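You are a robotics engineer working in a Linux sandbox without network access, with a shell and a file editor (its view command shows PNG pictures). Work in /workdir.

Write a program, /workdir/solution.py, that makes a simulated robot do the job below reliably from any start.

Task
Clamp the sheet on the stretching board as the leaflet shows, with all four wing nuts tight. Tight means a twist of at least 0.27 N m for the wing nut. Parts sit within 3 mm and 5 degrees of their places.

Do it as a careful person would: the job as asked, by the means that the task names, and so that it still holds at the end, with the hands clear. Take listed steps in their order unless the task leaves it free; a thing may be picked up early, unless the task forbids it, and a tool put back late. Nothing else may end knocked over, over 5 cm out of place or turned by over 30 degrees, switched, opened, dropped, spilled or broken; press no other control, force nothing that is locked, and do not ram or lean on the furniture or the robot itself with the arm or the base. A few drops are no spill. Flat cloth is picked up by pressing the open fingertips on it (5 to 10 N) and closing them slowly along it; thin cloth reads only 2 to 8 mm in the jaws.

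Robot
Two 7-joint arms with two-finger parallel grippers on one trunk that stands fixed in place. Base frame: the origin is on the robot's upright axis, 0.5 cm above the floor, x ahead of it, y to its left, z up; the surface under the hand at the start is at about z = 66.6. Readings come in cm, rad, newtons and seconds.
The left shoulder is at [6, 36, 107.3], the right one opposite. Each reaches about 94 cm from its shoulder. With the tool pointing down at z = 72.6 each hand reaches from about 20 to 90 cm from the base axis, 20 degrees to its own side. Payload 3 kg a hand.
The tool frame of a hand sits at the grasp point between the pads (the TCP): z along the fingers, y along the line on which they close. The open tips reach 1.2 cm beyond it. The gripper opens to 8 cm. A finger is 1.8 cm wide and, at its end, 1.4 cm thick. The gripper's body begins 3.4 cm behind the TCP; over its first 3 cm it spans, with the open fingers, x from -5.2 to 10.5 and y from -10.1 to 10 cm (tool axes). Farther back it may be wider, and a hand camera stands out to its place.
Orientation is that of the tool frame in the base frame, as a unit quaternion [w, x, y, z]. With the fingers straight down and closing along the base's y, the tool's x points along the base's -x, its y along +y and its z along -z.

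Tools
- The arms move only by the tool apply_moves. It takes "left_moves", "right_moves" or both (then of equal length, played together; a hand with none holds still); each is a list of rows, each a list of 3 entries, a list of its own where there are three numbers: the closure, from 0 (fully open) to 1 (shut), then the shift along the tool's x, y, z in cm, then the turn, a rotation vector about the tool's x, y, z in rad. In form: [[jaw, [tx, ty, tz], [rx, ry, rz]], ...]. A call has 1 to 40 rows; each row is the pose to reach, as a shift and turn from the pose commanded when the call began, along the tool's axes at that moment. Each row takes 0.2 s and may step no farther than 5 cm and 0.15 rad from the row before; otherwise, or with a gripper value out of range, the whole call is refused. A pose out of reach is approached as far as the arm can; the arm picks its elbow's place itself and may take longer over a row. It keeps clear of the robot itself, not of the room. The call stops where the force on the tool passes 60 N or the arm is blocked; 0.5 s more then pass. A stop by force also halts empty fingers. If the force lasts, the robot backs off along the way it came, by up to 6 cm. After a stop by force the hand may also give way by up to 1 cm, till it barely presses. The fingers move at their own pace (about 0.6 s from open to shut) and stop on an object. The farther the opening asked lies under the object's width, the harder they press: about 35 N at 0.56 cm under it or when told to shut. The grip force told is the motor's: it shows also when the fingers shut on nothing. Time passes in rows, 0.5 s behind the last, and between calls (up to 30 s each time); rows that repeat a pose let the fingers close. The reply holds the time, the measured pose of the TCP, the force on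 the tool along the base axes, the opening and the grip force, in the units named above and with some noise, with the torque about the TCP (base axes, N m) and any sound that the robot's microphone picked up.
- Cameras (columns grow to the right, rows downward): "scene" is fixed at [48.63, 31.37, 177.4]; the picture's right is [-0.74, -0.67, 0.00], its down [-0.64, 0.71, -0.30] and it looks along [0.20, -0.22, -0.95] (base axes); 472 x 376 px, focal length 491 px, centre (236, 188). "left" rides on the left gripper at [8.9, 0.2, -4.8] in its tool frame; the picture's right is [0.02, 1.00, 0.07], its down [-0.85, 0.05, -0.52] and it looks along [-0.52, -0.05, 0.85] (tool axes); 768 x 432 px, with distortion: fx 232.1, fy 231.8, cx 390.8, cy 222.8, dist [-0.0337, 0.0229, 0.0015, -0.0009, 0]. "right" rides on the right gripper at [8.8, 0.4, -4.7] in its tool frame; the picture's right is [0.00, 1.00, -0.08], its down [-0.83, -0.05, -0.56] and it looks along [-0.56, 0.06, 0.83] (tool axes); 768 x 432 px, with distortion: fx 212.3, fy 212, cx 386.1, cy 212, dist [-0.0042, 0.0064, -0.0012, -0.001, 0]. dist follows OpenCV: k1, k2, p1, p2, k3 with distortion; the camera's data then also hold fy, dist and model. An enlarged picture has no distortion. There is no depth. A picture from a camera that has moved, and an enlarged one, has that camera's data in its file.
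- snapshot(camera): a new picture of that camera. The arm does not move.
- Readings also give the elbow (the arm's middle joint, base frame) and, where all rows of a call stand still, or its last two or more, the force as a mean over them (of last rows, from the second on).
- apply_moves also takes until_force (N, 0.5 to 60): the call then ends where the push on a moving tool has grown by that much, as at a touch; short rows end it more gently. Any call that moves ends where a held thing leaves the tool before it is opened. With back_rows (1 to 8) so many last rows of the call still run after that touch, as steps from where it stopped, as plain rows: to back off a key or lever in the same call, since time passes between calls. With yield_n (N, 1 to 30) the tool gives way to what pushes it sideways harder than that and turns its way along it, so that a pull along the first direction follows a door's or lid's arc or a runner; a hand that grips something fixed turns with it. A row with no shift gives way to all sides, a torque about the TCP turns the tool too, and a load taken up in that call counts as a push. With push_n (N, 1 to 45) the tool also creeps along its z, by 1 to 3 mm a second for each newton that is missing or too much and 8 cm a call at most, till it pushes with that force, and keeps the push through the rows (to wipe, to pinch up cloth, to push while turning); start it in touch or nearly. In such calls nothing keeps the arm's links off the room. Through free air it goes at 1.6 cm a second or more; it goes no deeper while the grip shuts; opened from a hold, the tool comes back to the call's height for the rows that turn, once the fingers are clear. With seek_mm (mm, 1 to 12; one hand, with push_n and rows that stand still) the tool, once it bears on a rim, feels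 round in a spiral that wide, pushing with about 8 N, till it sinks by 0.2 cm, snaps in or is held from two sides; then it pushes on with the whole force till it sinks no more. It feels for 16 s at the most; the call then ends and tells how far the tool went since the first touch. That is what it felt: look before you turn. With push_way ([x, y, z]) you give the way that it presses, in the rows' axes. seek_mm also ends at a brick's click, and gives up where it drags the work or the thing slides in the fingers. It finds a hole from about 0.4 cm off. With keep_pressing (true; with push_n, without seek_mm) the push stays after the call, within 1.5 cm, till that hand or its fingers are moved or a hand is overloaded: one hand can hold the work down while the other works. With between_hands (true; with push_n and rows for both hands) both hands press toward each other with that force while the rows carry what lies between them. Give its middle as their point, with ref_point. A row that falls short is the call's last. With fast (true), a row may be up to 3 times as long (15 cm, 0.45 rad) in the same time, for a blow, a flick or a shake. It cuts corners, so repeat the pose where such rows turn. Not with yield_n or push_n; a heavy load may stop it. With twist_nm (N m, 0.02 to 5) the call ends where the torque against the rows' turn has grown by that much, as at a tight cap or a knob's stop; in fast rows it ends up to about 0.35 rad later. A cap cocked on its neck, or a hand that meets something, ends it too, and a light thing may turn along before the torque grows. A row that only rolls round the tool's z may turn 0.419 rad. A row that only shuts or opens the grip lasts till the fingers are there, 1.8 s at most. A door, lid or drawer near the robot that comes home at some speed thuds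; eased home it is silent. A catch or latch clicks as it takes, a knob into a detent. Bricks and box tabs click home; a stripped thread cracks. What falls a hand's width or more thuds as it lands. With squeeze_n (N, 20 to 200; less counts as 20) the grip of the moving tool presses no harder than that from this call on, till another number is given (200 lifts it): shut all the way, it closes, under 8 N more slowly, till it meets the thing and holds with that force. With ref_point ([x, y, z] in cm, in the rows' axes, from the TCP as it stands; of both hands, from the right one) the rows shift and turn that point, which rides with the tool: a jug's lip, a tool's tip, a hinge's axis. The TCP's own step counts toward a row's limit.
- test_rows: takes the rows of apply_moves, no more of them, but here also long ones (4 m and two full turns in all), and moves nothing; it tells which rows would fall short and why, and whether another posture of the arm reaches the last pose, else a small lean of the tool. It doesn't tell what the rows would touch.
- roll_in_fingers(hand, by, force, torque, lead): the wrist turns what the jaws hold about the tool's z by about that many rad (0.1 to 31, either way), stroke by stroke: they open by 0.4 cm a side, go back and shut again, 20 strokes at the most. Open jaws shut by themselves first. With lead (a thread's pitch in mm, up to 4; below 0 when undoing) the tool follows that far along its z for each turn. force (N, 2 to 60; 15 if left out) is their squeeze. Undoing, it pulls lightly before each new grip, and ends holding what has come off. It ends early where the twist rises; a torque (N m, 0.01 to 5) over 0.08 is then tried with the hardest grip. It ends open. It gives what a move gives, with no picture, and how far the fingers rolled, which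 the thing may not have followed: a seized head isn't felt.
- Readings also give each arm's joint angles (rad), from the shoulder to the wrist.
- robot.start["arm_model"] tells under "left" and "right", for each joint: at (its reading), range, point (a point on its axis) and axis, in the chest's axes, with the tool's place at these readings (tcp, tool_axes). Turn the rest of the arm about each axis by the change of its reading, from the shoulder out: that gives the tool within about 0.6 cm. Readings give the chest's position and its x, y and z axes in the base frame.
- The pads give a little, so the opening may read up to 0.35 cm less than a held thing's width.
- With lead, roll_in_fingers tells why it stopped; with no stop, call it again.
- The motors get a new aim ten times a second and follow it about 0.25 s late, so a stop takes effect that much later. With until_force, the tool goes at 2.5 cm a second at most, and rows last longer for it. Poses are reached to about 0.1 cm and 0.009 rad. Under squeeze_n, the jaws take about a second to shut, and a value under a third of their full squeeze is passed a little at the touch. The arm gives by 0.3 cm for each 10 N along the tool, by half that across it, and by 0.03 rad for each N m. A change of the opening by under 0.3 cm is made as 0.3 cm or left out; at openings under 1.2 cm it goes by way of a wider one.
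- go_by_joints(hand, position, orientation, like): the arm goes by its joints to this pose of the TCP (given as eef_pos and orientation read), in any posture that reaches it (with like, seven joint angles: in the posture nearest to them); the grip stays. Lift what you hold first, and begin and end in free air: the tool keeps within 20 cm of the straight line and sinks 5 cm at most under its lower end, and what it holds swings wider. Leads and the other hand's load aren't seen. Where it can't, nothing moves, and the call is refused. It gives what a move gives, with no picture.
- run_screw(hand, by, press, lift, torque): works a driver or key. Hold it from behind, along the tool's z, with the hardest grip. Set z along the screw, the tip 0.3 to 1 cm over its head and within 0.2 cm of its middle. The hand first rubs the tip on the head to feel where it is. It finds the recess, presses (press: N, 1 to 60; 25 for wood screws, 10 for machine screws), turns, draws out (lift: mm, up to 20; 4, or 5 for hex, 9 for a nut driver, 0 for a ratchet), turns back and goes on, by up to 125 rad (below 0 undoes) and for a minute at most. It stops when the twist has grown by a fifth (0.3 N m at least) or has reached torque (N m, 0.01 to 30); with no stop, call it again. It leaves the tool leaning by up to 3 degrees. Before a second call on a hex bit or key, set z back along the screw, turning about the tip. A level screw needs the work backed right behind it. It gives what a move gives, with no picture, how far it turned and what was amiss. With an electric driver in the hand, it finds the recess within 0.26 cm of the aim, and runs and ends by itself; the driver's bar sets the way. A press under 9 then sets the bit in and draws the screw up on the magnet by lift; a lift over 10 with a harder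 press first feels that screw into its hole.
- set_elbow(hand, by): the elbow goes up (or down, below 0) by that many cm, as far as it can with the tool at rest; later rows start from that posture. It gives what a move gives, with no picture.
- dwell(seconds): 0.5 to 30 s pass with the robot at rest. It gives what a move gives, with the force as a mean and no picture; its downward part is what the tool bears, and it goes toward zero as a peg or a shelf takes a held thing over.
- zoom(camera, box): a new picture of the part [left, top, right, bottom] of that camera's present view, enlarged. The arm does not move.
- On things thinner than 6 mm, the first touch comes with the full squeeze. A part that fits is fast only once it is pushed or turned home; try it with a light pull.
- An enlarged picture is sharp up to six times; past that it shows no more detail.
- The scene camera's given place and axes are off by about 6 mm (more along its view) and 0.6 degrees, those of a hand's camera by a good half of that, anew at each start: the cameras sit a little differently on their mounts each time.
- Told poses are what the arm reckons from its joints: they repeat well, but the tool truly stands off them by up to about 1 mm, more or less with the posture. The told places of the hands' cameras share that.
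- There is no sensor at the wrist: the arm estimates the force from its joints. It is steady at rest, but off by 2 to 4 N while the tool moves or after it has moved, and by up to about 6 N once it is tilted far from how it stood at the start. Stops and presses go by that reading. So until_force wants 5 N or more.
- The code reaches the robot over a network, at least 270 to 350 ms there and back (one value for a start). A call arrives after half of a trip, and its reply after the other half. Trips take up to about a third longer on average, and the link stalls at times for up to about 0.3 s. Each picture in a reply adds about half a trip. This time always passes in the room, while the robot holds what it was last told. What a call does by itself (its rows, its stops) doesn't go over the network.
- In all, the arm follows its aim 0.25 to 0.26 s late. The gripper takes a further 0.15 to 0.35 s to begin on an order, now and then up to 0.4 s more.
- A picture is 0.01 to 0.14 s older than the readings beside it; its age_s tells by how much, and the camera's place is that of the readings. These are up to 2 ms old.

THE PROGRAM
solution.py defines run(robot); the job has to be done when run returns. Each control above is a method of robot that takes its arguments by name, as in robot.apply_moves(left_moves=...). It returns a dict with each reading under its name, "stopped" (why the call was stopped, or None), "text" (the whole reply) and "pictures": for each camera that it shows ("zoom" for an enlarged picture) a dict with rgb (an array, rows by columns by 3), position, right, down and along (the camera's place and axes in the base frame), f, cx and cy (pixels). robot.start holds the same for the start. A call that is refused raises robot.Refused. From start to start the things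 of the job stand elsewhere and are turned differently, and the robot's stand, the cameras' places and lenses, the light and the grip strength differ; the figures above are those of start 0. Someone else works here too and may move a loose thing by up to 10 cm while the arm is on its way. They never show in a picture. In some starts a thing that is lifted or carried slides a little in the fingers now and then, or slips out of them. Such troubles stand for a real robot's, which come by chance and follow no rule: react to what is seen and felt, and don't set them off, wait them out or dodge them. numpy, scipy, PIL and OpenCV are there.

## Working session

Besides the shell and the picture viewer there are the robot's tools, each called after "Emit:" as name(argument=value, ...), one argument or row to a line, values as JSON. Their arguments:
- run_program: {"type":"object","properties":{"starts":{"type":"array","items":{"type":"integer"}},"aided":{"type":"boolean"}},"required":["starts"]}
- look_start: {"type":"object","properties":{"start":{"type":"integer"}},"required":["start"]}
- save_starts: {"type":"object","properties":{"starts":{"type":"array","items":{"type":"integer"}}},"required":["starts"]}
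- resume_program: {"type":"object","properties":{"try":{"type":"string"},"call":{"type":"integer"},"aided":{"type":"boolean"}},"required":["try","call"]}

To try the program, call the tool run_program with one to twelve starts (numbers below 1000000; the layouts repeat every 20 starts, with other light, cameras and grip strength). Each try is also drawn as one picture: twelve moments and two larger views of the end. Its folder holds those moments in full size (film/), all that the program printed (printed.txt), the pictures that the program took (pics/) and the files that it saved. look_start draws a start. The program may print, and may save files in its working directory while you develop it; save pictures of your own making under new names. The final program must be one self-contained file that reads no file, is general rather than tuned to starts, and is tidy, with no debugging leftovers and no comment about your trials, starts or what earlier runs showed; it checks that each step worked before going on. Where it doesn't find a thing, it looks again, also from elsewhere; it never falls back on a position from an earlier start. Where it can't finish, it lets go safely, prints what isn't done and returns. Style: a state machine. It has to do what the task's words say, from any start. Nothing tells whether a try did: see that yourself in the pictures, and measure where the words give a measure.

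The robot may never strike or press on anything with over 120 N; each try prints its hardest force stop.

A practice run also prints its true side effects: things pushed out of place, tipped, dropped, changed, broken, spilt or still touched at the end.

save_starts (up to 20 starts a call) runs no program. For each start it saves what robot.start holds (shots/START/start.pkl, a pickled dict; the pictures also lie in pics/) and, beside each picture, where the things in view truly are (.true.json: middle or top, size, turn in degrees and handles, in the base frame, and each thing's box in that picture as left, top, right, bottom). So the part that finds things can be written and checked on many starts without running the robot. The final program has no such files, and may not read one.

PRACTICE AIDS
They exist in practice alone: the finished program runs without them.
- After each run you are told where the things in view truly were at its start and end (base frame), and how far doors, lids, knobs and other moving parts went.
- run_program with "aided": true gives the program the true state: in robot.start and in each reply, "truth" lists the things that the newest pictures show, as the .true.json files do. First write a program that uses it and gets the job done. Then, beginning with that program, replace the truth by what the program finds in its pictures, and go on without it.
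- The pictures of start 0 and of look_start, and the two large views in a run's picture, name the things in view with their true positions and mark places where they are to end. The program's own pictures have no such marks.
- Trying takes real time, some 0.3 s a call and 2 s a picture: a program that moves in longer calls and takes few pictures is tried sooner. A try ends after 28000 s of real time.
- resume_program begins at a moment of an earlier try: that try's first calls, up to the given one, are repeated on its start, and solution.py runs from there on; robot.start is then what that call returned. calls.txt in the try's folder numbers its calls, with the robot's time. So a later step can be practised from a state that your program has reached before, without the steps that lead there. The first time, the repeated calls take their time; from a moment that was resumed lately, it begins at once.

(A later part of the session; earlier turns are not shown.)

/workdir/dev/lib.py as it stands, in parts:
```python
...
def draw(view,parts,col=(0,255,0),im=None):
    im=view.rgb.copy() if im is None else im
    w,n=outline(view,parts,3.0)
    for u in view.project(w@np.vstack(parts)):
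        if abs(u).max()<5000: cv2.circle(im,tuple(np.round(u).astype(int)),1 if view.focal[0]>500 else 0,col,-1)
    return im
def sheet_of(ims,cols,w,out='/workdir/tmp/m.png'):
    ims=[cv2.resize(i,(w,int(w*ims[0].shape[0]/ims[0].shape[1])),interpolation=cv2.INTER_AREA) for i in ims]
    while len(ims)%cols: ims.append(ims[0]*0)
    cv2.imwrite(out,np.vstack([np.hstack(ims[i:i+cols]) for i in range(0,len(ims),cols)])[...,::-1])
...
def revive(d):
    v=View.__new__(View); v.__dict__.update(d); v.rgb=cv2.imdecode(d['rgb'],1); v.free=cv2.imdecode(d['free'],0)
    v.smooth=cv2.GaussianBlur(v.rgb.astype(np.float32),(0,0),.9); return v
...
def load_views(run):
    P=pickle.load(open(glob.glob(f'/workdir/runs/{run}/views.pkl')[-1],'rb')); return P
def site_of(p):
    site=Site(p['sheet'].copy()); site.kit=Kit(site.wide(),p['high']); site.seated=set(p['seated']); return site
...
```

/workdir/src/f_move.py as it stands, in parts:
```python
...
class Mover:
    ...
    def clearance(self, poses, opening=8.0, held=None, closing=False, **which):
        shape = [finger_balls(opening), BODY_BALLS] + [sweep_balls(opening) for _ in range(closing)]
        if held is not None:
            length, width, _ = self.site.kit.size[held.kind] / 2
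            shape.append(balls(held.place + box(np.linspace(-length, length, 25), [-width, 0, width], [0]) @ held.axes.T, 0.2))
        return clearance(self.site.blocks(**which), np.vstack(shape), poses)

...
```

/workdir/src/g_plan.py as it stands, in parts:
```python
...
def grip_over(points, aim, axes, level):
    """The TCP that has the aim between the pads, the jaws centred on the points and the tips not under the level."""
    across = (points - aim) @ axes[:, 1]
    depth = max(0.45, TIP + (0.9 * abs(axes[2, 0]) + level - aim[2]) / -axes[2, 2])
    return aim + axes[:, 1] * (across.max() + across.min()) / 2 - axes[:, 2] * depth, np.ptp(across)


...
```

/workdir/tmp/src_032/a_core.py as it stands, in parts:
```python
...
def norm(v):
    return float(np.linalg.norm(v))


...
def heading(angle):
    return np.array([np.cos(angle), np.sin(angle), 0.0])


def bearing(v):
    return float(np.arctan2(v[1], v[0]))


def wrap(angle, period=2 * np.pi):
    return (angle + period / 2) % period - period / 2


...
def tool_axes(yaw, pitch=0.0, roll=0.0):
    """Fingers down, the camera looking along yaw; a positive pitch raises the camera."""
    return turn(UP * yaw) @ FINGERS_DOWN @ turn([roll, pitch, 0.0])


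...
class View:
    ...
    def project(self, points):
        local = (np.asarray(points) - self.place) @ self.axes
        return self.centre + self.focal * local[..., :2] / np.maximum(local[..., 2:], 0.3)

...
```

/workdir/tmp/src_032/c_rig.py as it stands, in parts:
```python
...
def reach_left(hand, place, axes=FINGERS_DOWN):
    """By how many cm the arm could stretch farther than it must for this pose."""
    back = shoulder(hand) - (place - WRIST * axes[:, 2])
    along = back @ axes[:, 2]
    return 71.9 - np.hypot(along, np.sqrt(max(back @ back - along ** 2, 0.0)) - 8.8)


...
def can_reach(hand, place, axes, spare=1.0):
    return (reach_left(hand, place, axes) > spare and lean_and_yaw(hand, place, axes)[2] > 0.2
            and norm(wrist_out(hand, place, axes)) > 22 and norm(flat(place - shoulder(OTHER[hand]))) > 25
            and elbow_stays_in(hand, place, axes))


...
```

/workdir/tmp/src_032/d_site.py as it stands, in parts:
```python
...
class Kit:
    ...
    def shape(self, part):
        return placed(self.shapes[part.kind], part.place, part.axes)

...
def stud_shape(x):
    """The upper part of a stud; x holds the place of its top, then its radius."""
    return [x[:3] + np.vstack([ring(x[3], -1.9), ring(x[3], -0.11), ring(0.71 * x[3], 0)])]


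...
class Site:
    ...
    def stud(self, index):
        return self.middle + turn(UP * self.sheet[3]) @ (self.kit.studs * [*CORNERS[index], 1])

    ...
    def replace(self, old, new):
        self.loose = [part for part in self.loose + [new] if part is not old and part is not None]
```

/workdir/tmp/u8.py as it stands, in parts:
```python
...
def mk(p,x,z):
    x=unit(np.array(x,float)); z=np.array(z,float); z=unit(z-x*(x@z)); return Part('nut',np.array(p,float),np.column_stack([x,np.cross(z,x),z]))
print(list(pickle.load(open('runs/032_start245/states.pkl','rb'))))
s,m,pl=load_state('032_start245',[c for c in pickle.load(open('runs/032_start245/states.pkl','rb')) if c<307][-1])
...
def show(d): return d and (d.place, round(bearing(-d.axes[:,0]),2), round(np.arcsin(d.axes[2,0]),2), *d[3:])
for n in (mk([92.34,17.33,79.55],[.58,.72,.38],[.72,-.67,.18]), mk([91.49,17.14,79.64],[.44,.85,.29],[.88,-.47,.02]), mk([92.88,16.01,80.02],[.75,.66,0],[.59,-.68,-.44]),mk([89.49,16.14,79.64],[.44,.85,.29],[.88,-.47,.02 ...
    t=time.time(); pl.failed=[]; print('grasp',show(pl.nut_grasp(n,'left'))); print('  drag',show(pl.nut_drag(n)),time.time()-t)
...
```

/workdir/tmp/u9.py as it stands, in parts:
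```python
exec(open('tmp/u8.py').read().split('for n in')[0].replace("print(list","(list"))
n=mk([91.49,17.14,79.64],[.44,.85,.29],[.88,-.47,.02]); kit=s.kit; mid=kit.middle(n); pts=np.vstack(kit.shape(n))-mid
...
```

Emit:
run_program(
  starts=[225,245,265,285,305,231,223,237],
  aided=true,
)

```text
start 225: the program ran to its end; ended at 976 s after 500 calls; force stops 0; side effects: none; picture: runs/033_start225/film.png
truly, at the start (base frame, cm): stretching board middle [79.5, 3.6, 81.2], turned -125.0 degrees; short clamp bar middle [96.3, 30.3, 80.3], turned -29.0 degrees; long clamp bar middle [90.9, 24.2, 80.3], turned 141.0 degrees; short clamp bar middle [61.3, -20.8, 80.3], turned -31.0 degrees; long clamp bar middle [65.7, -15.0, 80.3], turned 134.0 degrees; wing nut middle [92.4, 16.7, 79.6], turned 63.0 degrees; wing nut middle [96.3, 36.1, 80.2], turned -111.0 degrees; wing nut middle [72.6, -15.0, 79.6], turned -35.0 degrees; wing nut middle [65.1, -29.3, 80.2], turned -174.0 degrees; wing nut tray middle [60.3, -19.7, 79.5], turned -131.0 degrees
truly, at the end (base frame, cm): stretching board middle [67.2, 12.1, 81.2], turned -125.0 degrees; short clamp bar middle [74.8, 22.8, 81.6], turned -35.0 degrees; long clamp bar middle [90.9, 24.2, 80.3], turned 141.0 degrees; short clamp bar middle [59.6, 1.5, 81.6], turned -35.0 degrees; long clamp bar middle [65.7, -15.0, 80.3], turned 134.0 degrees; wing nut middle [92.4, 16.7, 79.6], turned 63.0 degrees; wing nut middle [96.2, 35.8, 80.2], turned -110.0 degrees; wing nut middle [72.6, -15.0, 79.6], turned -35.0 degrees; wing nut middle [64.8, -29.3, 80.2], turned -174.0 degrees; wing nut tray middle [60.3, -19.7, 79.5], turned -131.0 degrees
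relay_bar: the short part is no longer where it was seen
free_bar: there is no way to take hold of a short bar
free_bar: there is no way to take hold of a short bar
free_bar: there is no way to take hold of a short bar
free_bar: there is no way to take hold of a short bar
free_bar: there is no way to take hold of a short bar
free_bar: there is no way to take hold of a short bar
fetch_bar: a stud isn't where the sheet says it is
fetch_bar: a stud isn't where the sheet says it is
Not done: 2 bars are not in place and 4 wing nuts are not tight.

start 245: the program ran to its end; ended at 2356 s after 1035 calls; force stops 0; side effects: none; picture: runs/033_start245/film.png
truly, at the start (base frame, cm): stretching board middle [79.5, 3.6, 81.2], turned -125.0 degrees; short clamp bar middle [96.3, 30.3, 80.3], turned -29.0 degrees; long clamp bar middle [90.9, 24.2, 80.3], turned 141.0 degrees; short clamp bar middle [61.3, -20.8, 80.3], turned -31.0 degrees; long clamp bar middle [65.7, -15.0, 80.3], turned 134.0 degrees; wing nut middle [93.0, 16.7, 79.7], turned 52.0 degrees; wing nut middle [96.3, 36.1, 80.2], turned -111.0 degrees; wing nut middle [72.3, -14.6, 79.6], turned -39.0 degrees; wing nut middle [65.1, -29.3, 80.2], turned -174.0 degrees; wing nut tray middle [60.3, -19.7, 79.5], turned -131.0 degrees
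truly, at the end (base frame, cm): stretching board middle [77.6, 4.7, 81.2], turned -128.0 degrees; short clamp bar middle [85.6, 15.1, 81.6], turned 142.0 degrees; long clamp bar middle [84.9, -1.1, 81.6], turned 52.0 degrees; short clamp bar middle [69.5, -5.7, 81.6], turned -38.0 degrees; long clamp bar middle [70.2, 10.4, 81.6], turned 52.0 degrees; wing nut middle [76.9, -11.4, 83.4], turned 152.0 degrees; wing nut middle [78.3, 20.7, 83.4], turned -160.0 degrees; wing nut middle [93.0, 9.3, 83.4], turned 178.0 degrees; wing nut middle [62.2, 0.1, 83.4], turned 167.0 degrees; wing nut tray middle [60.3, -19.7, 79.5], turned -131.0 degrees; sample pan tin middle [34.1, -62.0, 75.0], turned -53.0 degrees
fetch_bar: a stud isn't where the sheet says it is
plan_nut: there is no way to get at a wing nut
Done: all four bars are in place and all four wing nuts are tight.

start 265: the program ran to its end; ended at 2686 s after 1257 calls; force stops 0; side effects: none; picture: runs/033_start265/film.png
truly, at the start (base frame, cm): stretching board middle [79.5, 3.6, 81.2], turned -125.0 degrees; short clamp bar middle [96.3, 30.4, 80.3], turned -29.0 degrees; long clamp bar middle [90.9, 24.3, 80.3], turned 141.0 degrees; short clamp bar middle [61.3, -20.7, 80.3], turned -31.0 degrees; long clamp bar middle [65.7, -15.0, 80.3], turned 134.0 degrees; wing nut middle [93.0, 16.7, 79.7], turned 53.0 degrees; wing nut middle [96.3, 36.1, 80.2], turned -111.0 degrees; wing nut middle [72.1, -14.6, 79.6], turned -36.0 degrees; wing nut middle [65.1, -29.3, 80.2], turned -174.0 degrees; wing nut tray middle [60.3, -19.7, 79.5], turned -131.0 degrees
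truly, at the end (base frame, cm): stretching board middle [77.9, 4.9, 81.2], turned -126.0 degrees; short clamp bar middle [85.6, 15.6, 81.6], turned -36.0 degrees; long clamp bar middle [70.4, 10.4, 81.7], turned 54.0 degrees; short clamp bar middle [70.3, -5.7, 81.6], turned -36.0 degrees; long clamp bar middle [85.5, -0.6, 81.6], turned 54.0 degrees; wing nut middle [96.7, 9.7, 79.6], turned 54.0 degrees; wing nut middle [78.0, 21.0, 83.4], turned -163.0 degrees; wing nut middle [93.1, 10.1, 83.4], turned 175.0 degrees; wing nut middle [77.8, -11.1, 83.4], turned 154.0 degrees; wing nut tray middle [59.9, -20.1, 79.5], turned -132.0 degrees; sample pan tin middle [34.1, -62.0, 75.0], turned -53.0 degrees
truly, parts that move: teal mailer left inner wall turns from 90 (shut) to 0 (open) degrees: -0 at the start, -0 to -0 on the way, -0 at the end; teal mailer left wall top turns from 90 (shut) to 0 (open) degrees: -0 at the start, -0 to -0 on the way, -0 at the end; teal mailer left outer wall turns from 90 (shut) to 0 (open) degrees: -0 at the start, -0 to -0 on the way, -0 at the end; teal mailer left back ear turns from 90 (shut) to 0 (open) degrees: 0 at the start, 0 to 0 on the way, 0 at the end; teal mailer left front ear turns from 90 (shut) to 0 (open) degrees: -0 at the start, -0 to -0 on the way, -0 at the end; teal mailer left lid wing turns from 90 (shut) to 0 (open) degrees: 0 at the start, 0 to 0 on the way, 0 at the end; teal mailer front wall turns from 90 (shut) to 0 (open) degrees: 0 at the start, 0 to 0 on the way, 0 at the end
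put_down: stopped in row 11 (left hand): the held thing left the tool; the commanded pose is now the measured one
plan_nut: there is no way to get at a wing nut
plan_nut: there is no way to get at a wing nut
plan_nut: stopped in row 3 (left hand): the held thing left the tool; the commanded pose is now the measured one
put_down: stopped in row 8 (left hand): the held thing left the tool; the commanded pose is now the measured one
choose: no loose wing nut is in sight
choose: no loose wing nut is in sight
choose: no loose wing nut is in sight
choose: no loose wing nut is in sight
Not done: 0 bars are not in place and 1 wing nuts are not tight.

start 285: the program ran to its end; ended at 2134 s after 981 calls; force stops 0; side effects: none; picture: runs/033_start285/film.png
truly, at the start (base frame, cm): stretching board middle [79.5, 3.6, 81.2], turned -125.0 degrees; short clamp bar middle [96.3, 30.3, 80.3], turned -29.0 degrees; long clamp bar middle [90.9, 24.2, 80.3], turned 141.0 degrees; short clamp bar middle [61.3, -20.8, 80.3], turned -31.0 degrees; long clamp bar middle [65.7, -15.0, 80.3], turned 134.0 degrees; wing nut middle [93.0, 16.8, 79.7], turned 58.0 degrees; wing nut middle [96.3, 36.1, 80.2], turned -111.0 degrees; wing nut middle [72.3, -14.6, 79.6], turned -40.0 degrees; wing nut middle [65.1, -29.3, 80.2], turned -174.0 degrees; wing nut tray middle [60.3, -19.7, 79.5], turned -131.0 degrees
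truly, at the end (base frame, cm): stretching board middle [78.1, 4.8, 81.2], turned -128.0 degrees; short clamp bar middle [86.1, 15.1, 81.6], turned -38.0 degrees; long clamp bar middle [85.5, -0.9, 81.6], turned 52.0 degrees; short clamp bar middle [70.0, -5.6, 81.6], turned -38.0 degrees; long clamp bar middle [70.7, 10.6, 81.7], turned 52.0 degrees; wing nut middle [93.0, 16.7, 79.7], turned 58.0 degrees; wing nut middle [78.7, 20.8, 83.4], turned -164.0 degrees; wing nut middle [93.4, 9.4, 83.4], turned -163.0 degrees; wing nut middle [77.4, -11.2, 83.4], turned -26.0 degrees; wing nut tray middle [60.4, -19.7, 79.5], turned -131.0 degrees; sample pan tin middle [34.1, -62.0, 75.0], turned -53.0 degrees
truly, parts that move: teal mailer left inner wall turns from 90 (shut) to 0 (open) degrees: -0 at the start, -0 to -0 on the way, -0 at the end
plan_nut: there is no way to get at a wing nut
plan_nut: there is no way to get at a wing nut
plan_nut: there is no way to get at a wing nut
plan_nut: there is no way to get at a wing nut
plan_nut: there is no way to get at a wing nut
plan_nut: there is no way to get at a wing nut
plan_nut: there is no way to get at a wing nut
plan_nut: there is no way to get at a wing nut
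plan_nut: there is no way to get at a wing nut
Not done: 0 bars are not in place and 1 wing nuts are not tight.

start 305: the program ran to its end; ended at 2164 s after 957 calls; force stops 0; side effects: none; picture: runs/033_start305/film.png
truly, at the start (base frame, cm): stretching board middle [79.5, 3.6, 81.2], turned -125.0 degrees; short clamp bar middle [96.3, 30.4, 80.3], turned -29.0 degrees; long clamp bar middle [90.9, 24.3, 80.3], turned 141.0 degrees; short clamp bar middle [61.3, -20.7, 80.3], turned -31.0 degrees; long clamp bar middle [65.7, -15.0, 80.3], turned 134.0 degrees; wing nut middle [93.0, 16.7, 79.7], turned 54.0 degrees; wing nut middle [96.3, 36.1, 80.2], turned -111.0 degrees; wing nut middle [72.2, -14.6, 79.6], turned -33.0 degrees; wing nut middle [65.1, -29.3, 80.2], turned -174.0 degrees; wing nut tray middle [60.3, -19.7, 79.5], turned -131.0 degrees
truly, at the end (base frame, cm): stretching board middle [77.9, 4.8, 81.2], turned -126.0 degrees; short clamp bar middle [85.6, 15.4, 81.6], turned -36.0 degrees; long clamp bar middle [70.4, 10.4, 81.7], turned 54.0 degrees; short clamp bar middle [70.1, -5.8, 81.6], turned -36.0 degrees; long clamp bar middle [85.4, -0.7, 81.6], turned 54.0 degrees; wing nut middle [93.0, 15.4, 79.6], turned -21.0 degrees; wing nut middle [78.0, 20.9, 83.4], turned 16.0 degrees; wing nut middle [93.1, 9.9, 83.4], turned -148.0 degrees; wing nut middle [77.7, -11.2, 83.4], turned 138.0 degrees; wing nut tray middle [60.3, -19.7, 79.5], turned -131.0 degrees; sample pan tin middle [34.1, -62.0, 75.0], turned -53.0 degrees
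fetch_bar: the long part is no longer where it was seen
plan_nut: the jaws missed the part
plan_nut: there is no way to get at a wing nut
plan_nut: there is no way to get at a wing nut
plan_nut: there is no way to get at a wing nut
plan_nut: there is no way to get at a wing nut
plan_nut: there is no way to get at a wing nut
plan_nut: there is no way to get at a wing nut
plan_nut: there is no way to get at a wing nut
Not done: 0 bars are not in place and 1 wing nuts are not tight.

start 231: the program ran to its end; ended at 1717 s after 755 calls; force stops 0; side effects: none; picture: runs/033_start231/film.png
truly, at the start (base frame, cm): stretching board middle [60.2, -9.5, 84.2], turned 175.0 degrees; short clamp bar middle [57.1, 19.4, 83.2], turned 171.0 degrees; long clamp bar middle [58.1, 13.3, 83.2], turned -11.0 degrees; short clamp bar middle [54.3, -43.1, 83.2], turned 163.0 degrees; long clamp bar middle [53.9, -36.2, 83.2], turned 169.0 degrees; wing nut middle [47.0, 31.7, 82.5], turned 149.0 degrees; wing nut middle [53.1, 33.5, 82.5], turned 65.0 degrees; wing nut middle [51.4, -47.7, 83.2], turned -5.0 degrees; wing nut middle [61.3, -53.7, 83.2], turned 164.0 degrees; clamp bar tray middle [59.4, 18.8, 82.4], turned -94.0 degrees; wing nut tray middle [53.3, -43.9, 82.4], turned -101.0 degrees
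truly, at the end (base frame, cm): stretching board middle [61.0, -8.7, 84.2], turned 171.0 degrees; short clamp bar middle [47.7, -6.7, 84.7], turned 81.0 degrees; long clamp bar middle [62.5, 0.7, 84.7], turned -9.0 degrees; short clamp bar middle [74.4, -10.8, 84.7], turned -99.0 degrees; long clamp bar middle [59.5, -18.2, 84.7], turned 171.0 degrees; wing nut middle [49.2, 2.7, 86.5], turned -137.0 degrees; wing nut middle [75.8, -1.3, 86.5], turned -20.0 degrees; wing nut middle [72.9, -20.2, 86.5], turned -128.0 degrees; wing nut middle [46.3, -16.2, 86.5], turned -39.0 degrees; wing nut tray middle [53.2, -43.9, 82.4], turned -101.0 degrees; clamp bar tray middle [59.4, 18.8, 82.4], turned -94.0 degrees
put_down: stopped in row 8 (right hand): the held thing left the tool; the commanded pose is now the measured one
put_down: stopped in row 11 (right hand): the held thing left the tool; the commanded pose is now the measured one
Done: all four bars are in place and all four wing nuts are tight.

start 223: the program ran to its end; ended at 1613 s after 689 calls; force stops 0; side effects: none; picture: runs/033_start223/film.png
truly, at the start (base frame, cm): stretching board middle [51.9, -0.2, 67.3], turned -99.0 degrees; short clamp bar middle [54.1, 28.6, 66.5], turned -169.0 degrees; long clamp bar middle [52.3, 24.4, 66.5], turned 11.0 degrees; short clamp bar middle [40.0, -27.0, 66.5], turned 153.0 degrees; long clamp bar middle [44.7, -22.2, 66.5], turned 141.0 degrees; wing nut middle [39.5, 13.6, 66.0], turned 166.0 degrees; wing nut middle [71.0, 37.6, 66.0], turned -111.0 degrees; wing nut middle [41.6, -41.6, 66.0], turned -91.0 degrees; wing nut middle [31.8, -33.1, 66.0], turned 59.0 degrees; clamp bar tray middle [53.1, 28.5, 65.9],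 turned -89.0 degrees; wing nut tray middle [42.4, -25.3, 65.9], turned -114.0 degrees; stretcher leaflet middle [77.9, -1.6, 76.7], turned -100.0 degrees
truly, at the end (base frame, cm): stretching board middle [52.0, 0.0, 67.3], turned -102.0 degrees; short clamp bar middle [54.4, 11.1, 67.7], turned 168.0 degrees; long clamp bar middle [59.9, -1.7, 67.7], turned -102.0 degrees; short clamp bar middle [49.5, -11.1, 67.7], turned 168.0 degrees; long clamp bar middle [44.1, 1.7, 67.7], turned -102.0 degrees; wing nut middle [62.3, 9.4, 69.2], turned -32.0 degrees; wing nut middle [46.5, 12.8, 69.2], turned -50.0 degrees; wing nut middle [41.7, -9.4, 69.2], turned 154.0 degrees; wing nut middle [57.5, -12.8, 69.2], turned 140.0 degrees; clamp bar tray middle [53.1, 28.5, 65.9], turned -89.0 degrees; wing nut tray middle [42.4, -25.3, 65.9], turned -114.0 degrees; sample pan tin middle [36.3, -69.3, 66.0], turned -17.0 degrees
truly, parts that move: teal mailer left inner wall turns from 90 (shut) to 0 (open) degrees: -0 at the start, -0 to -0 on the way, -0 at the end; teal mailer left wall top turns from 90 (shut) to 0 (open) degrees: -0 at the start, -0 to -0 on the way, -0 at the end; teal mailer left outer wall turns from 90 (shut) to 0 (open) degrees: -0 at the start, -0 to -0 on the way, -0 at the end; teal mailer left back ear turns from 90 (shut) to 0 (open) degrees: 0 at the start, 0 to 0 on the way, 0 at the end
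Done: all four bars are in place and all four wing nuts are tight.

start 237: the program ran to its end; ended at 1543 s after 642 calls; force stops 0; side effects: none; picture: runs/033_start237/film.png
truly, at the start (base frame, cm): stretching board middle [64.2, 1.1, 72.3], turned 176.0 degrees; short clamp bar middle [70.0, 26.5, 71.4], turned -179.0 degrees; long clamp bar middle [70.3, 20.3, 71.4], turned 179.0 degrees; short clamp bar middle [62.2, -24.9, 71.4], turned -11.0 degrees; long clamp bar middle [64.7, -17.8, 71.4], turned -179.0 degrees; wing nut middle [71.6, 32.3, 71.3], turned 77.0 degrees; wing nut middle [75.7, 38.0, 70.7], turned -15.0 degrees; wing nut middle [68.0, -40.1, 70.7], turned 162.0 degrees; wing nut middle [50.6, -38.9, 70.7], turned 144.0 degrees; wing nut tray middle [64.7, -25.0, 70.7], turned -92.0 degrees; clamp bar tray middle [71.7, 25.7, 70.7], turned -90.0 degrees
truly, at the end (base frame, cm): stretching board middle [64.5, 1.3, 72.3], turned 175.0 degrees; short clamp bar middle [76.8, 0.1, 72.7], turned 85.0 degrees; long clamp bar middle [65.4, 10.0, 72.7], turned 175.0 degrees; short clamp bar middle [52.3, 2.4, 72.7], turned 85.0 degrees; long clamp bar middle [63.8, -7.4, 72.7], turned 175.0 degrees; wing nut middle [77.5, 8.8, 74.5], turned 174.0 degrees; wing nut middle [53.2, 11.1, 74.5], turned -93.0 degrees; wing nut middle [75.9, -8.5, 74.5], turned -103.0 degrees; wing nut middle [51.6, -6.2, 74.5], turned -178.0 degrees; wing nut tray middle [64.7, -25.0, 70.7], turned -92.0 degrees; sample pan tin middle [59.0, -66.9, 72.9], turned -38.0 degrees; clamp bar tray middle [71.7, 25.7, 70.7], turned -90.0 degrees
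truly, parts that move: teal mailer left inner wall turns from 90 (shut) to 0 (open) degrees: -0 at the start, -0 to -0 on the way, -0 at the end; teal mailer left outer wall turns from 90 (shut) to 0 (open) degrees: -0 at the start, -0 to -0 on the way, -0 at the end
Done: all four bars are in place and all four wing nuts are tight.
```

```bash
cd /workdir && cat > tmp/u10.py <<'E'
exec(open('tmp/u8.py').read().split('for n in')[0].replace("print(list","(list"))
kit=s.kit; seated=set(s.seated); tray0=s.trays[0].copy(); sheet0=s.sheet.copy()
print(s.trays, s.room, s.front)
def search(n):
    pts=np.vstack(kit.shape(n)); hub=n.place+n.axes[:,2]*kit.high*.5; wings=bearing(n.axes[:,0]); out=[]
    for skew,pitch,off,tips in itertools.product(np.arange(32)*np.pi/16,(.45,.6,.7,.8),np.arange(-2.5,2.6,.5),(.15,.45)):
        axes=tool_axes(wings+skew,pitch); place,w=grip_over(pts,hub,axes,s.table+tips); place=place+axes[:,1]*off; op=w+.6+2*abs(off)
        if op>8 or not can_reach('left',place,axes,0): continue
        gap=m.clearance([(place,axes)],op,closing=True,above=s.table+.1)[0]
        if gap>0.0: out.append((round(min(gap,reach_left('left',place,axes)),2),round(float(wrap(skew)),2),round(float(wrap(wings+skew)),2),pitch,float(off),tips,round(gap,2)))
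    return sorted(out,reverse=True)
N=[mk([92.34,17.33,79.55],[.58,.72,.38],[.72,-.67,.18]), mk([91.49,17.14,79.64],[.44,.85,.29],[.88,-.47,.02])]
for bars,home,tr in itertools.product((1,0),(0,.3,1),(None,125,90)):
    s.seated=seated if bars else set(); s.sheet=sheet0.copy(); s.sheet[:2]+=home*np.array([12.3,-8.7]); s.trays[0]=tray0+(0 if tr is None else 4.3*heading(np.radians(tr)))
    R=[search(n) for n in N]; print('bars',bars,'home',home,'tray',tr,[(len(r),list(map(float,r[0]))) if r else None for r in R])
E
python3 tmp/u10.py
```

```text
[array([95.319, 30.173, -0.664]), array([ 60.526, -19.494,  -0.718])] 10.590668514601292 11.34824410333088
bars 1 home 0 tray None [(22, [0.37, 2.75, -2.64, 0.8, -0.5, 0.45, 0.37]), (38, [0.56, 2.55, -2.64, 0.8, 0.0, 0.15, 0.56])]
bars 1 home 0 tray 125 [(64, [0.79, 2.55, -2.84, 0.8, 1.5, 0.45, 0.85]), (57, [0.71, 2.36, -2.83, 0.8, 2.0, 0.45, 0.71])]
bars 1 home 0 tray 90 [(90, [0.79, 2.55, -2.84, 0.8, 1.5, 0.45, 0.85]), (85, [0.71, 2.36, -2.83, 0.8, 2.0, 0.45, 0.71])]
bars 1 home 0.3 tray None [None, None]
bars 1 home 0.3 tray 125 [None, (9, [0.13, 1.96, 3.06, 0.45, 1.0, 0.45, 0.13])]
bars 1 home 0.3 tray 90 [(1, [0.05, 1.77, 2.66, 0.6, -0.5, 0.45, 0.05]), (18, [0.13, 2.16, -3.03, 0.45, -1.0, 0.45, 0.13])]
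bars 1 home 1 tray None [None, None]
bars 1 home 1 tray 125 [None, None]
bars 1 home 1 tray 90 [None, None]
bars 0 home 0 tray None [(24, [0.37, 2.75, -2.64, 0.8, -0.5, 0.45, 0.37]), (49, [0.61, 2.55, -2.64, 0.8, 0.0, 0.45, 0.61])]
bars 0 home 0 tray 125 [(74, [0.79, 2.55, -2.84, 0.8, 1.5, 0.45, 0.86]), (83, [0.86, 2.36, -2.83, 0.8, 2.0, 0.45, 0.86])]
bars 0 home 0 tray 90 [(108, [0.79, 2.55, -2.84, 0.8, 1.5, 0.45, 0.86]), (126, [0.86, 2.36, -2.83, 0.8, 2.0, 0.45, 0.86])]
bars 0 home 0.3 tray None [(7, [0.03, 2.95, -2.45, 0.7, -2.5, 0.45, 0.03]), (27, [0.24, 2.36, -2.83, 0.6, 0.5, 0.45, 0.24])]
bars 0 home 0.3 tray 125 [(55, [0.36, 2.36, -3.03, 0.6, 0.0, 0.45, 0.36]), (77, [0.71, 2.36, -2.83, 0.6, -0.5, 0.45, 0.71])]
bars 0 home 0.3 tray 90 [(96, [0.71, 2.16, 3.05, 0.6, 0.5, 0.45, 0.71]), (120, [0.71, 2.36, -2.83, 0.6, -0.5, 0.45, 0.71])]
bars 0 home 1 tray None [None, None]
bars 0 home 1 tray 125 [None, None]
bars 0 home 1 tray 90 [None, None]
```

```bash
cd /workdir && cat dev/grips.py; python3 dev/grips.py '0[23][0-9]_*' | awk 'NF' | head -5; python3 dev/grips.py '0[23][0-9]_*' | wc -l
```

```text
import re,glob,sys
for f in sorted(glob.glob(f'/workdir/runs/{sys.argv[1]}/log.txt')):
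    L=open(f).read().split('\n'); out=[]
    for i,l in enumerate(L):
        m=re.search(r'nut_grasp -> (None|grasp.*pitch (\S+) open (\S+) cost (\S+))',l)
        if not m: continue
        if m[1]=='None': out.append('drag'); continue
        w=None; res=''
        for k in L[i+1:i+60]:
            if 'nut_grasp' in k: break
            if w is None and 'squeeze_n' in k: w=re.search(r' w (\S+)',k)[1]
            if '!!' in k: res='!'; break
            if 'start_nut -> turn' in k: res='ON'; break
            if 'start_nut -> put' in k: res='back'; break
        out.append(res+'|' if res=='ON' else f"{m[4]}/{w}{res}")
    print(f.split('/')[-2][-4:],' '.join(out))
t107 
t120 1.00/None! 1.24/3.16 0.53/3.08 -0.12/3.12
t123 0.64/3.16 -0.22/3.12 1.33/1.58 0.57/3.05 -0.25/None! 0.46/3.12 0.54/3.16 -0.20/None! -0.20/None! -0.20/None! -0.20/None! -0.20/None! -0.20/None!
t125 
t127 1.62/1.16 0.51/3.18 -0.10/None! -0.10/None! -0.10/None!
107
```

```bash
cd /workdir && cat > dev/pinches.py <<'E'
import re,glob,sys,numpy as np
rows=[]
for f in sorted(glob.glob(f'/workdir/runs/{sys.argv[1]}/log.txt')):
    L=open(f).read().split('\n')
    for i,l in enumerate(L):
        m=re.search(r'nut_grasp -> grasp \w+ \[(.*?)\] yaw (\S+) pitch (\S+) open (\S+) cost (\S+)',l)
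        if not m or (float(m[5])<2.0 and float(m[3])<.5): continue
        n=next(re.search(r'nut\[(.*?)\] x\[(.*?)\] z\[(.*?)\]',k) for k in L[i::-1] if 'measure_nut -> nut' in k)
        P,X,Z=[np.array(n[j].split(),float) for j in (1,2,3)]; G=np.array(m[1].split(),float); yaw=float(m[2]); pit=float(m[3])
        w=None; res='?'
        for k in L[i+1:i+40]:
            if re.search(r'-> (drag_nut|slide_part)',k): res='skip'; break
            if w is None and 'squeeze_n' in k: w=re.search(r' w (\S+)',k)[1]
            if '!!' in k: res=k.split('!!')[1][:50]; break
            if 'put_down -> choose' in k: res='ok'; break
        if res=='skip': continue
        sk=abs((yaw-np.arctan2(X[1],X[0]))%np.pi-np.pi/2)
        h=np.array([np.cos(yaw),np.sin(yaw),0]); corner=G-h*(1.2*np.sin(pit)-.9*np.cos(pit)*np.sign(pit))
        rows.append((round(np.degrees(sk)),'t%3d'%np.degrees(np.arccos(np.clip(Z[2],-1,1))),'p%5.2f'%pit,'hub %5.2f'%((P+.55*Z-corner)@h),w,res,f.split('/')[-2].replace('start','')))
for r in sorted(rows,key=lambda r:r[:2]): print(*r)
E
python3 dev/pinches.py '0[23][0-9]_*' | grep -v -e "no longer" -e '02[0-3]_'
```

```text
0 t 40 p 0.00 hub -0.02 0.0  plan_nut the jaws missed the part 028_196
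0 t 48 p 0.00 hub  0.03 3.0 ok 026_174
0 t 67 p 0.00 hub  0.53 1.42  plan_nut stopped in row 4 (left hand): the held t 031_213
0 t 83 p 0.00 hub -0.01 1.83  put_down stopped in row 18 (left hand): the held  024_170
0 t 87 p 0.75 hub -1.16 3.56 ok 027_168
0 t 88 p 0.75 hub -0.99 3.63 ok 027_191
0 t 88 p 0.00 hub -0.57 1.32 ok 028_185
0 t 88 p 0.60 hub -0.91 3.2 ok 028_195
0 t 89 p 0.75 hub -1.05 3.72 ok 027_168
0 t 89 p 0.75 hub -0.84 3.16  plan_nut stopped in row 2 (left hand): the held t 027_186
0 t 89 p 0.00 hub -0.57 1.32 ok 029_185
0 t 89 p 0.75 hub -0.81 2.89  plan_nut stopped in row 2 (right hand): the force 032_220
0 t 90 p 0.00 hub  0.04 2.08 ok 024_166
0 t 90 p 0.60 hub -1.07 3.64 ok 024_171
0 t 90 p 0.75 hub -0.65 3.18 ok 026_167
0 t 90 p 0.60 hub -1.06 3.63 ok 027_191
0 t 90 p 0.60 hub -1.07 3.59  plan_nut stopped in row 3 (right hand): the held  027_191
0 t 90 p 0.75 hub -0.72 3.17 ok 028_187
0 t 90 p 0.75 hub -0.85 3.16  plan_nut stopped in row 3 (left hand): the held t 031_215
0 t 90 p 0.60 hub -1.06 3.63  put_down stopped in row 7 (right hand): the held  032_211
0 t 90 p 0.60 hub -0.97 3.38 ok 033_237
0 t 90 p 0.00 hub -0.58 1.33 ok 033_265
0 t 91 p 0.60 hub -0.80 3.18 ok 024_176
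0 t 91 p 0.60 hub -0.99 3.38 ok 024_177
0 t 91 p 0.60 hub -1.02 3.56 ok 027_178
0 t 91 p 0.60 hub -1.02 3.77 ok 027_182
0 t 91 p 0.75 hub -1.11 3.74 ok 028_192
0 t 91 p 0.60 hub -0.82 3.17 ok 028_196
0 t 91 p 0.75 hub -0.80 3.08 ok 028_200
0 t 91 p 0.60 hub -0.95 3.39 ok 029_197
0 t 91 p 0.75 hub -0.77 3.23 ok 029_206
0 t 91 p 0.60 hub -0.90 3.16 ok 032_215
8 t 88 p 0.75 hub -0.75 0.45  put_down stopped in row 5 (right hand): the held  024_175
8 t 91 p 0.75 hub -1.01 3.46 ok 026_174
9 t 88 p 0.30 hub -1.16 3.4 ok 026_170
9 t 89 p 0.60 hub  0.56 3.4 ok 024_179
9 t 89 p-0.27 hub -0.36 3.04 ok 027_180
9 t 90 p-0.36 hub -0.43 3.04 ok 024_160
9 t 90 p 0.30 hub -1.18 3.42 ok 027_170
9 t 90 p 0.30 hub  0.68 3.48 ok 028_193
9 t 90 p 0.30 hub  0.69 3.46  put_down stopped in row 8 (left hand): the held t 031_213
9 t 91 p 0.60 hub  0.67 3.38 ok 028_199
9 t 93 p-0.18 hub  1.27 3.48 ok 031_225
22 t 89 p 0.00 hub  0.06 3.23 ok 024_164
22 t 90 p 0.78 hub -0.54 1.33 ok 026_165
22 t 90 p 0.00 hub  0.09 3.3 ok 032_228
22 t 91 p 0.00 hub  0.05 3.23 ok 027_184
22 t 93 p 0.78 hub -0.60 1.34 ok 033_285
22 t117 p 0.00 hub -0.63 3.55 ok 032_211
23 t 84 p 0.60 hub -0.53 None  plan_nut a finger came down on something 024_165
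23 t 89 p 0.78 hub -0.54 3.21  plan_nut stopped in row 3 (left hand): the held t 033_265
23 t 90 p 0.60 hub -0.56 2.77 ok 027_165
23 t 91 p 0.00 hub -0.65 3.51 ok 024_171
23 t 91 p 0.00 hub  0.06 2.96 ok 026_168
23 t 91 p 0.00 hub  0.07 2.96 ok 027_168
23 t 91 p 0.00 hub  0.04 3.19 ok 028_194
44 t  0 p 0.60 hub -0.69 0.3  plan_nut the jaws missed the part 028_185
45 t  0 p-0.30 hub  0.76 1.32 ok 029_185
45 t 81 p 0.00 hub  0.02 2.91 ok 026_169
45 t 81 p 0.00 hub  0.02 2.92 ok 028_189
45 t 84 p 0.60 hub -1.25 0.0  plan_nut the jaws missed the part 026_165
45 t 90 p 0.00 hub -0.62 2.9 ok 026_169
45 t 90 p 0.00 hub -0.02 2.94 ok 028_189
45 t 90 p 0.00 hub  0.05 2.52 ok 032_220
45 t116 p 0.60 hub -0.49 1.62 ok 032_245
45 t121 p-0.30 hub  0.08 2.81 ok 027_165
67 t116 p 0.60 hub -1.32 2.25 ok 033_245
68 t 68 p 0.00 hub -0.59 2.71 ok 031_213
68 t 74 p 0.00 hub -0.60 1.87 ok 029_210
68 t 83 p 0.00 hub -0.60 1.83 ok 026_170
68 t117 p 0.60 hub -1.20 0.0  plan_nut the jaws missed the part 033_305
89 t 90 p 0.00 hub -0.60 1.22 ok 027_161
90 t  0 p 0.78 hub -0.60 1.45 ok 027_182
90 t 45 p 0.00 hub  0.04 1.22 ok 028_196
90 t 48 p 0.00 hub  0.04 1.63 ok 026_174
90 t 87 p 0.00 hub -0.60 1.14 ok 028_196
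90 t 88 p 0.00 hub -0.60 1.61 ok 024_176
90 t 88 p 0.00 hub  0.61 None  plan_nut a finger came down on something 026_161
90 t 88 p 0.00 hub  0.60 None  plan_nut a finger came down on something 027_161
90 t 88 p 0.00 hub -0.60 1.16 ok 027_161
90 t 88 p 0.00 hub  0.59 1.16 ok 028_187
90 t 88 p 0.00 hub  0.60 1.29 ok 028_199
90 t 89 p 0.00 hub  0.60 0.97 ok 024_179
90 t 89 p 0.00 hub -0.60 1.2 ok 026_167
90 t 89 p 0.00 hub -0.59 1.79 ok 026_173
90 t 89 p 0.00 hub -0.59 2.01 ok 026_174
90 t 89 p 0.00 hub -0.60 0.92 ok 028_187
90 t 89 p 0.00 hub -0.60 1.03 ok 029_206
90 t 90 p 0.00 hub -0.59 0.96 ok 024_166
90 t 90 p 0.00 hub -0.60 1.85 ok 024_177
90 t 90 p 0.00 hub -0.60 0.97 ok 026_161
90 t 90 p 0.00 hub  0.60 1.14 ok 026_167
90 t 90 p 0.00 hub  0.60 1.41 ok 027_170
90 t 90 p 0.00 hub -0.60 2.23 ok 028_192
90 t 90 p 0.00 hub -0.60 2.06 ok 028_194
90 t 90 p 0.00 hub  0.60 1.62 ok 029_203
90 t 90 p 0.00 hub  0.59 1.87 ok 029_210
90 t 90 p 0.00 hub  0.61 1.67 ok 031_201
90 t 90 p 0.00 hub -0.59 1.26 ok 031_206
90 t 90 p 0.00 hub -0.60 2.05 ok 031_214
90 t 90 p 0.00 hub -0.60 1.98 ok 033_231
90 t 90 p 0.00 hub -0.60 1.87 ok 033_237
90 t 91 p 0.00 hub -0.60 1.34 ok 024_162
90 t 91 p 0.00 hub  0.60 1.06 ok 026_170
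90 t 91 p 0.00 hub -0.60 1.6 ok 027_163
90 t 91 p 0.00 hub -0.60 2.16 ok 027_172
90 t 91 p 0.00 hub -0.60 2.21 ok 027_172
90 t 91 p 0.00 hub  0.60 1.39 ok 027_182
90 t 91 p 0.00 hub -0.59 2.16  plan_nut stopped in row 2 (right hand): the held  028_192
90 t 91 p 0.00 hub -0.60 1.87 ok 029_197
90 t 91 p 0.00 hub -0.60 1.18 ok 032_211
90 t 91 p 0.00 hub -0.60 2.19 ok 032_232
90 t 91 p 0.00 hub -0.60 2.21 ok 032_232
90 t 92 p 0.00 hub -0.59 1.72 ok 027_186
90 t 92 p 0.00 hub -0.60 1.77 ok 031_146
90 t 92 p 0.00 hub  0.60 1.58 ok 033_223
90 t120 p 0.30 hub -0.07 1.51 ok 024_165
90 t121 p 0.00 hub -0.60 0.92 ok 027_163
90 t122 p 0.00 hub -0.60 1.49 ok 031_214
```

```bash
cd /workdir && grep -v '^ *[0-9.]* #[0-9]*       ' runs/033_start225/log.txt | grep -e bar_grasp -e bar_drag -e 'fit in' -e '!!' -e loose -e "test \[" | cut -c1-170 | sed -n 7,26p; cat > tmp/v1.py <<'E'
exec(open('dev/lib.py').read())
import re
ims=[]
for run in ('033_start225','033_start245'):
  P=load_views(run)
  C=[int(re.search(r'#(\d+)',l)[1]) for l in open(f'runs/{run}/log.txt') if '!! measure_stud' in l][:1]
  for p in P:
    if any(c-7<=p['call']<=c for c in C):
        v=revive(p['view']); s=site_of(p)
        i=min(range(4),key=lambda i:norm(v.project(s.stud(i))-v.size/2))
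        g=s.stud(i); print(p['call'],p['camera'],p['pose'][0],bearing(-p['pose'][1][:,0]),g)
        ims.append(cv2.resize(draw(v,stud_shape(np.r_[g,.255*s.kit.wide])),(300,170)))
sheet_of(ims,4,300)
E
python3 tmp/v1.py
```

```text
 296.3 #127    bar_grasp -> grasp left [90.19 33.74 81.15] yaw -0.50 pitch -0.36 open 4.0 cost 1.13 
 303.6 #129    fit in take shift [0.07 0.04 0.18] turn [-0.01 -0.02 -0.  ] sup [0.09] TRUE [97.7, 27.7, 80.3] y-30.0 t0
 303.6 #129   !! relay_bar the short part is no longer where it was seen
 344.7 #152    loose [('short', [97.8, 27.7, 79.5]), ('long', [90.8, 24.2, 79.7]), ('long', [65.7, -15.0, 79.7]), ('nut', [72.6, -14.7, 79.0]), ('nut', [92.1, 16.8, 79.0]
 344.7 #152    bar_grasp -> None 
 351.7 #154      test ['row 6 (row 6: the arm is stretched; short by 0.5 cm and 0.0 rad; another posture of the arm reaches the last pose)']
 351.7 #155      test ['row 6 (row 6: the arm is stretched; short by 0.5 cm and 0.0 rad; another posture of the arm reaches the last pose)']
 351.7 #156      test ['row 6 (row 6: the arm is stretched; short by 0.6 cm and 0.0 rad; another posture of the arm reaches the last pose)']
 351.7 #157      test ['row 6 (row 6: the arm is stretched; short by 0.6 cm and 0.0 rad; another posture of the arm reaches the last pose)']
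 351.7 #157    bar_grasp -> None 
 351.7 #157    bar_drag -> None 
 351.7 #157   !! free_bar there is no way to take hold of a short bar
 392.8 #180    loose [('short', [97.8, 27.7, 79.5]), ('long', [91.0, 24.3, 79.5]), ('long', [65.7, -15.0, 79.7]), ('nut', [92.2, 16.8, 79.0]), ('nut', [65.0, -29.5, 79.5]
 392.8 #180    bar_grasp -> None 
 401.9 #184      test ['row 6 (row 6: the arm is stretched; short by 0.5 cm and 0.0 rad; another posture of the arm reaches the last pose)']
 401.9 #185      test ['row 6 (row 6: the arm is stretched; short by 0.5 cm and 0.0 rad; another posture of the arm reaches the last pose)']
 401.9 #186      test ['row 6 (row 6: the arm is stretched; short by 0.5 cm and 0.0 rad; another posture of the arm reaches the last pose)']
 401.9 #187      test ['row 6 (row 6: the arm is stretched; short by 0.5 cm and 0.0 rad; another posture of the arm reaches the last pose)']
 401.9 #187    bar_grasp -> None 
 401.9 #187    bar_drag -> None 
450 right [71.3   7.68 86.91] 0.9558676475418687 [82.328 17.556 83.545]
452 right [67.34 13.4  87.04] 0.9558676475418687 [82.328 17.556 83.545]
454 right [67.35 13.21 88.98] 0.9586351457391517 [82.328 17.556 83.545]
456 right [71.56  7.38 89.07] 0.9586351457391517 [82.328 17.556 83.545]
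90 right [58.03  9.39 87.06] -0.6093452281839901 [52.438  6.676 83.466]
92 right [52.73  1.89 87.06] -0.6094217609882636 [52.438  6.676 83.466]
94 right [51.74  2.93 89.17] -0.6093055720478797 [52.438  6.676 83.466]
96 right [56.86 10.3  89.14] -0.6119327324096306 [52.438  6.676 83.466]
```

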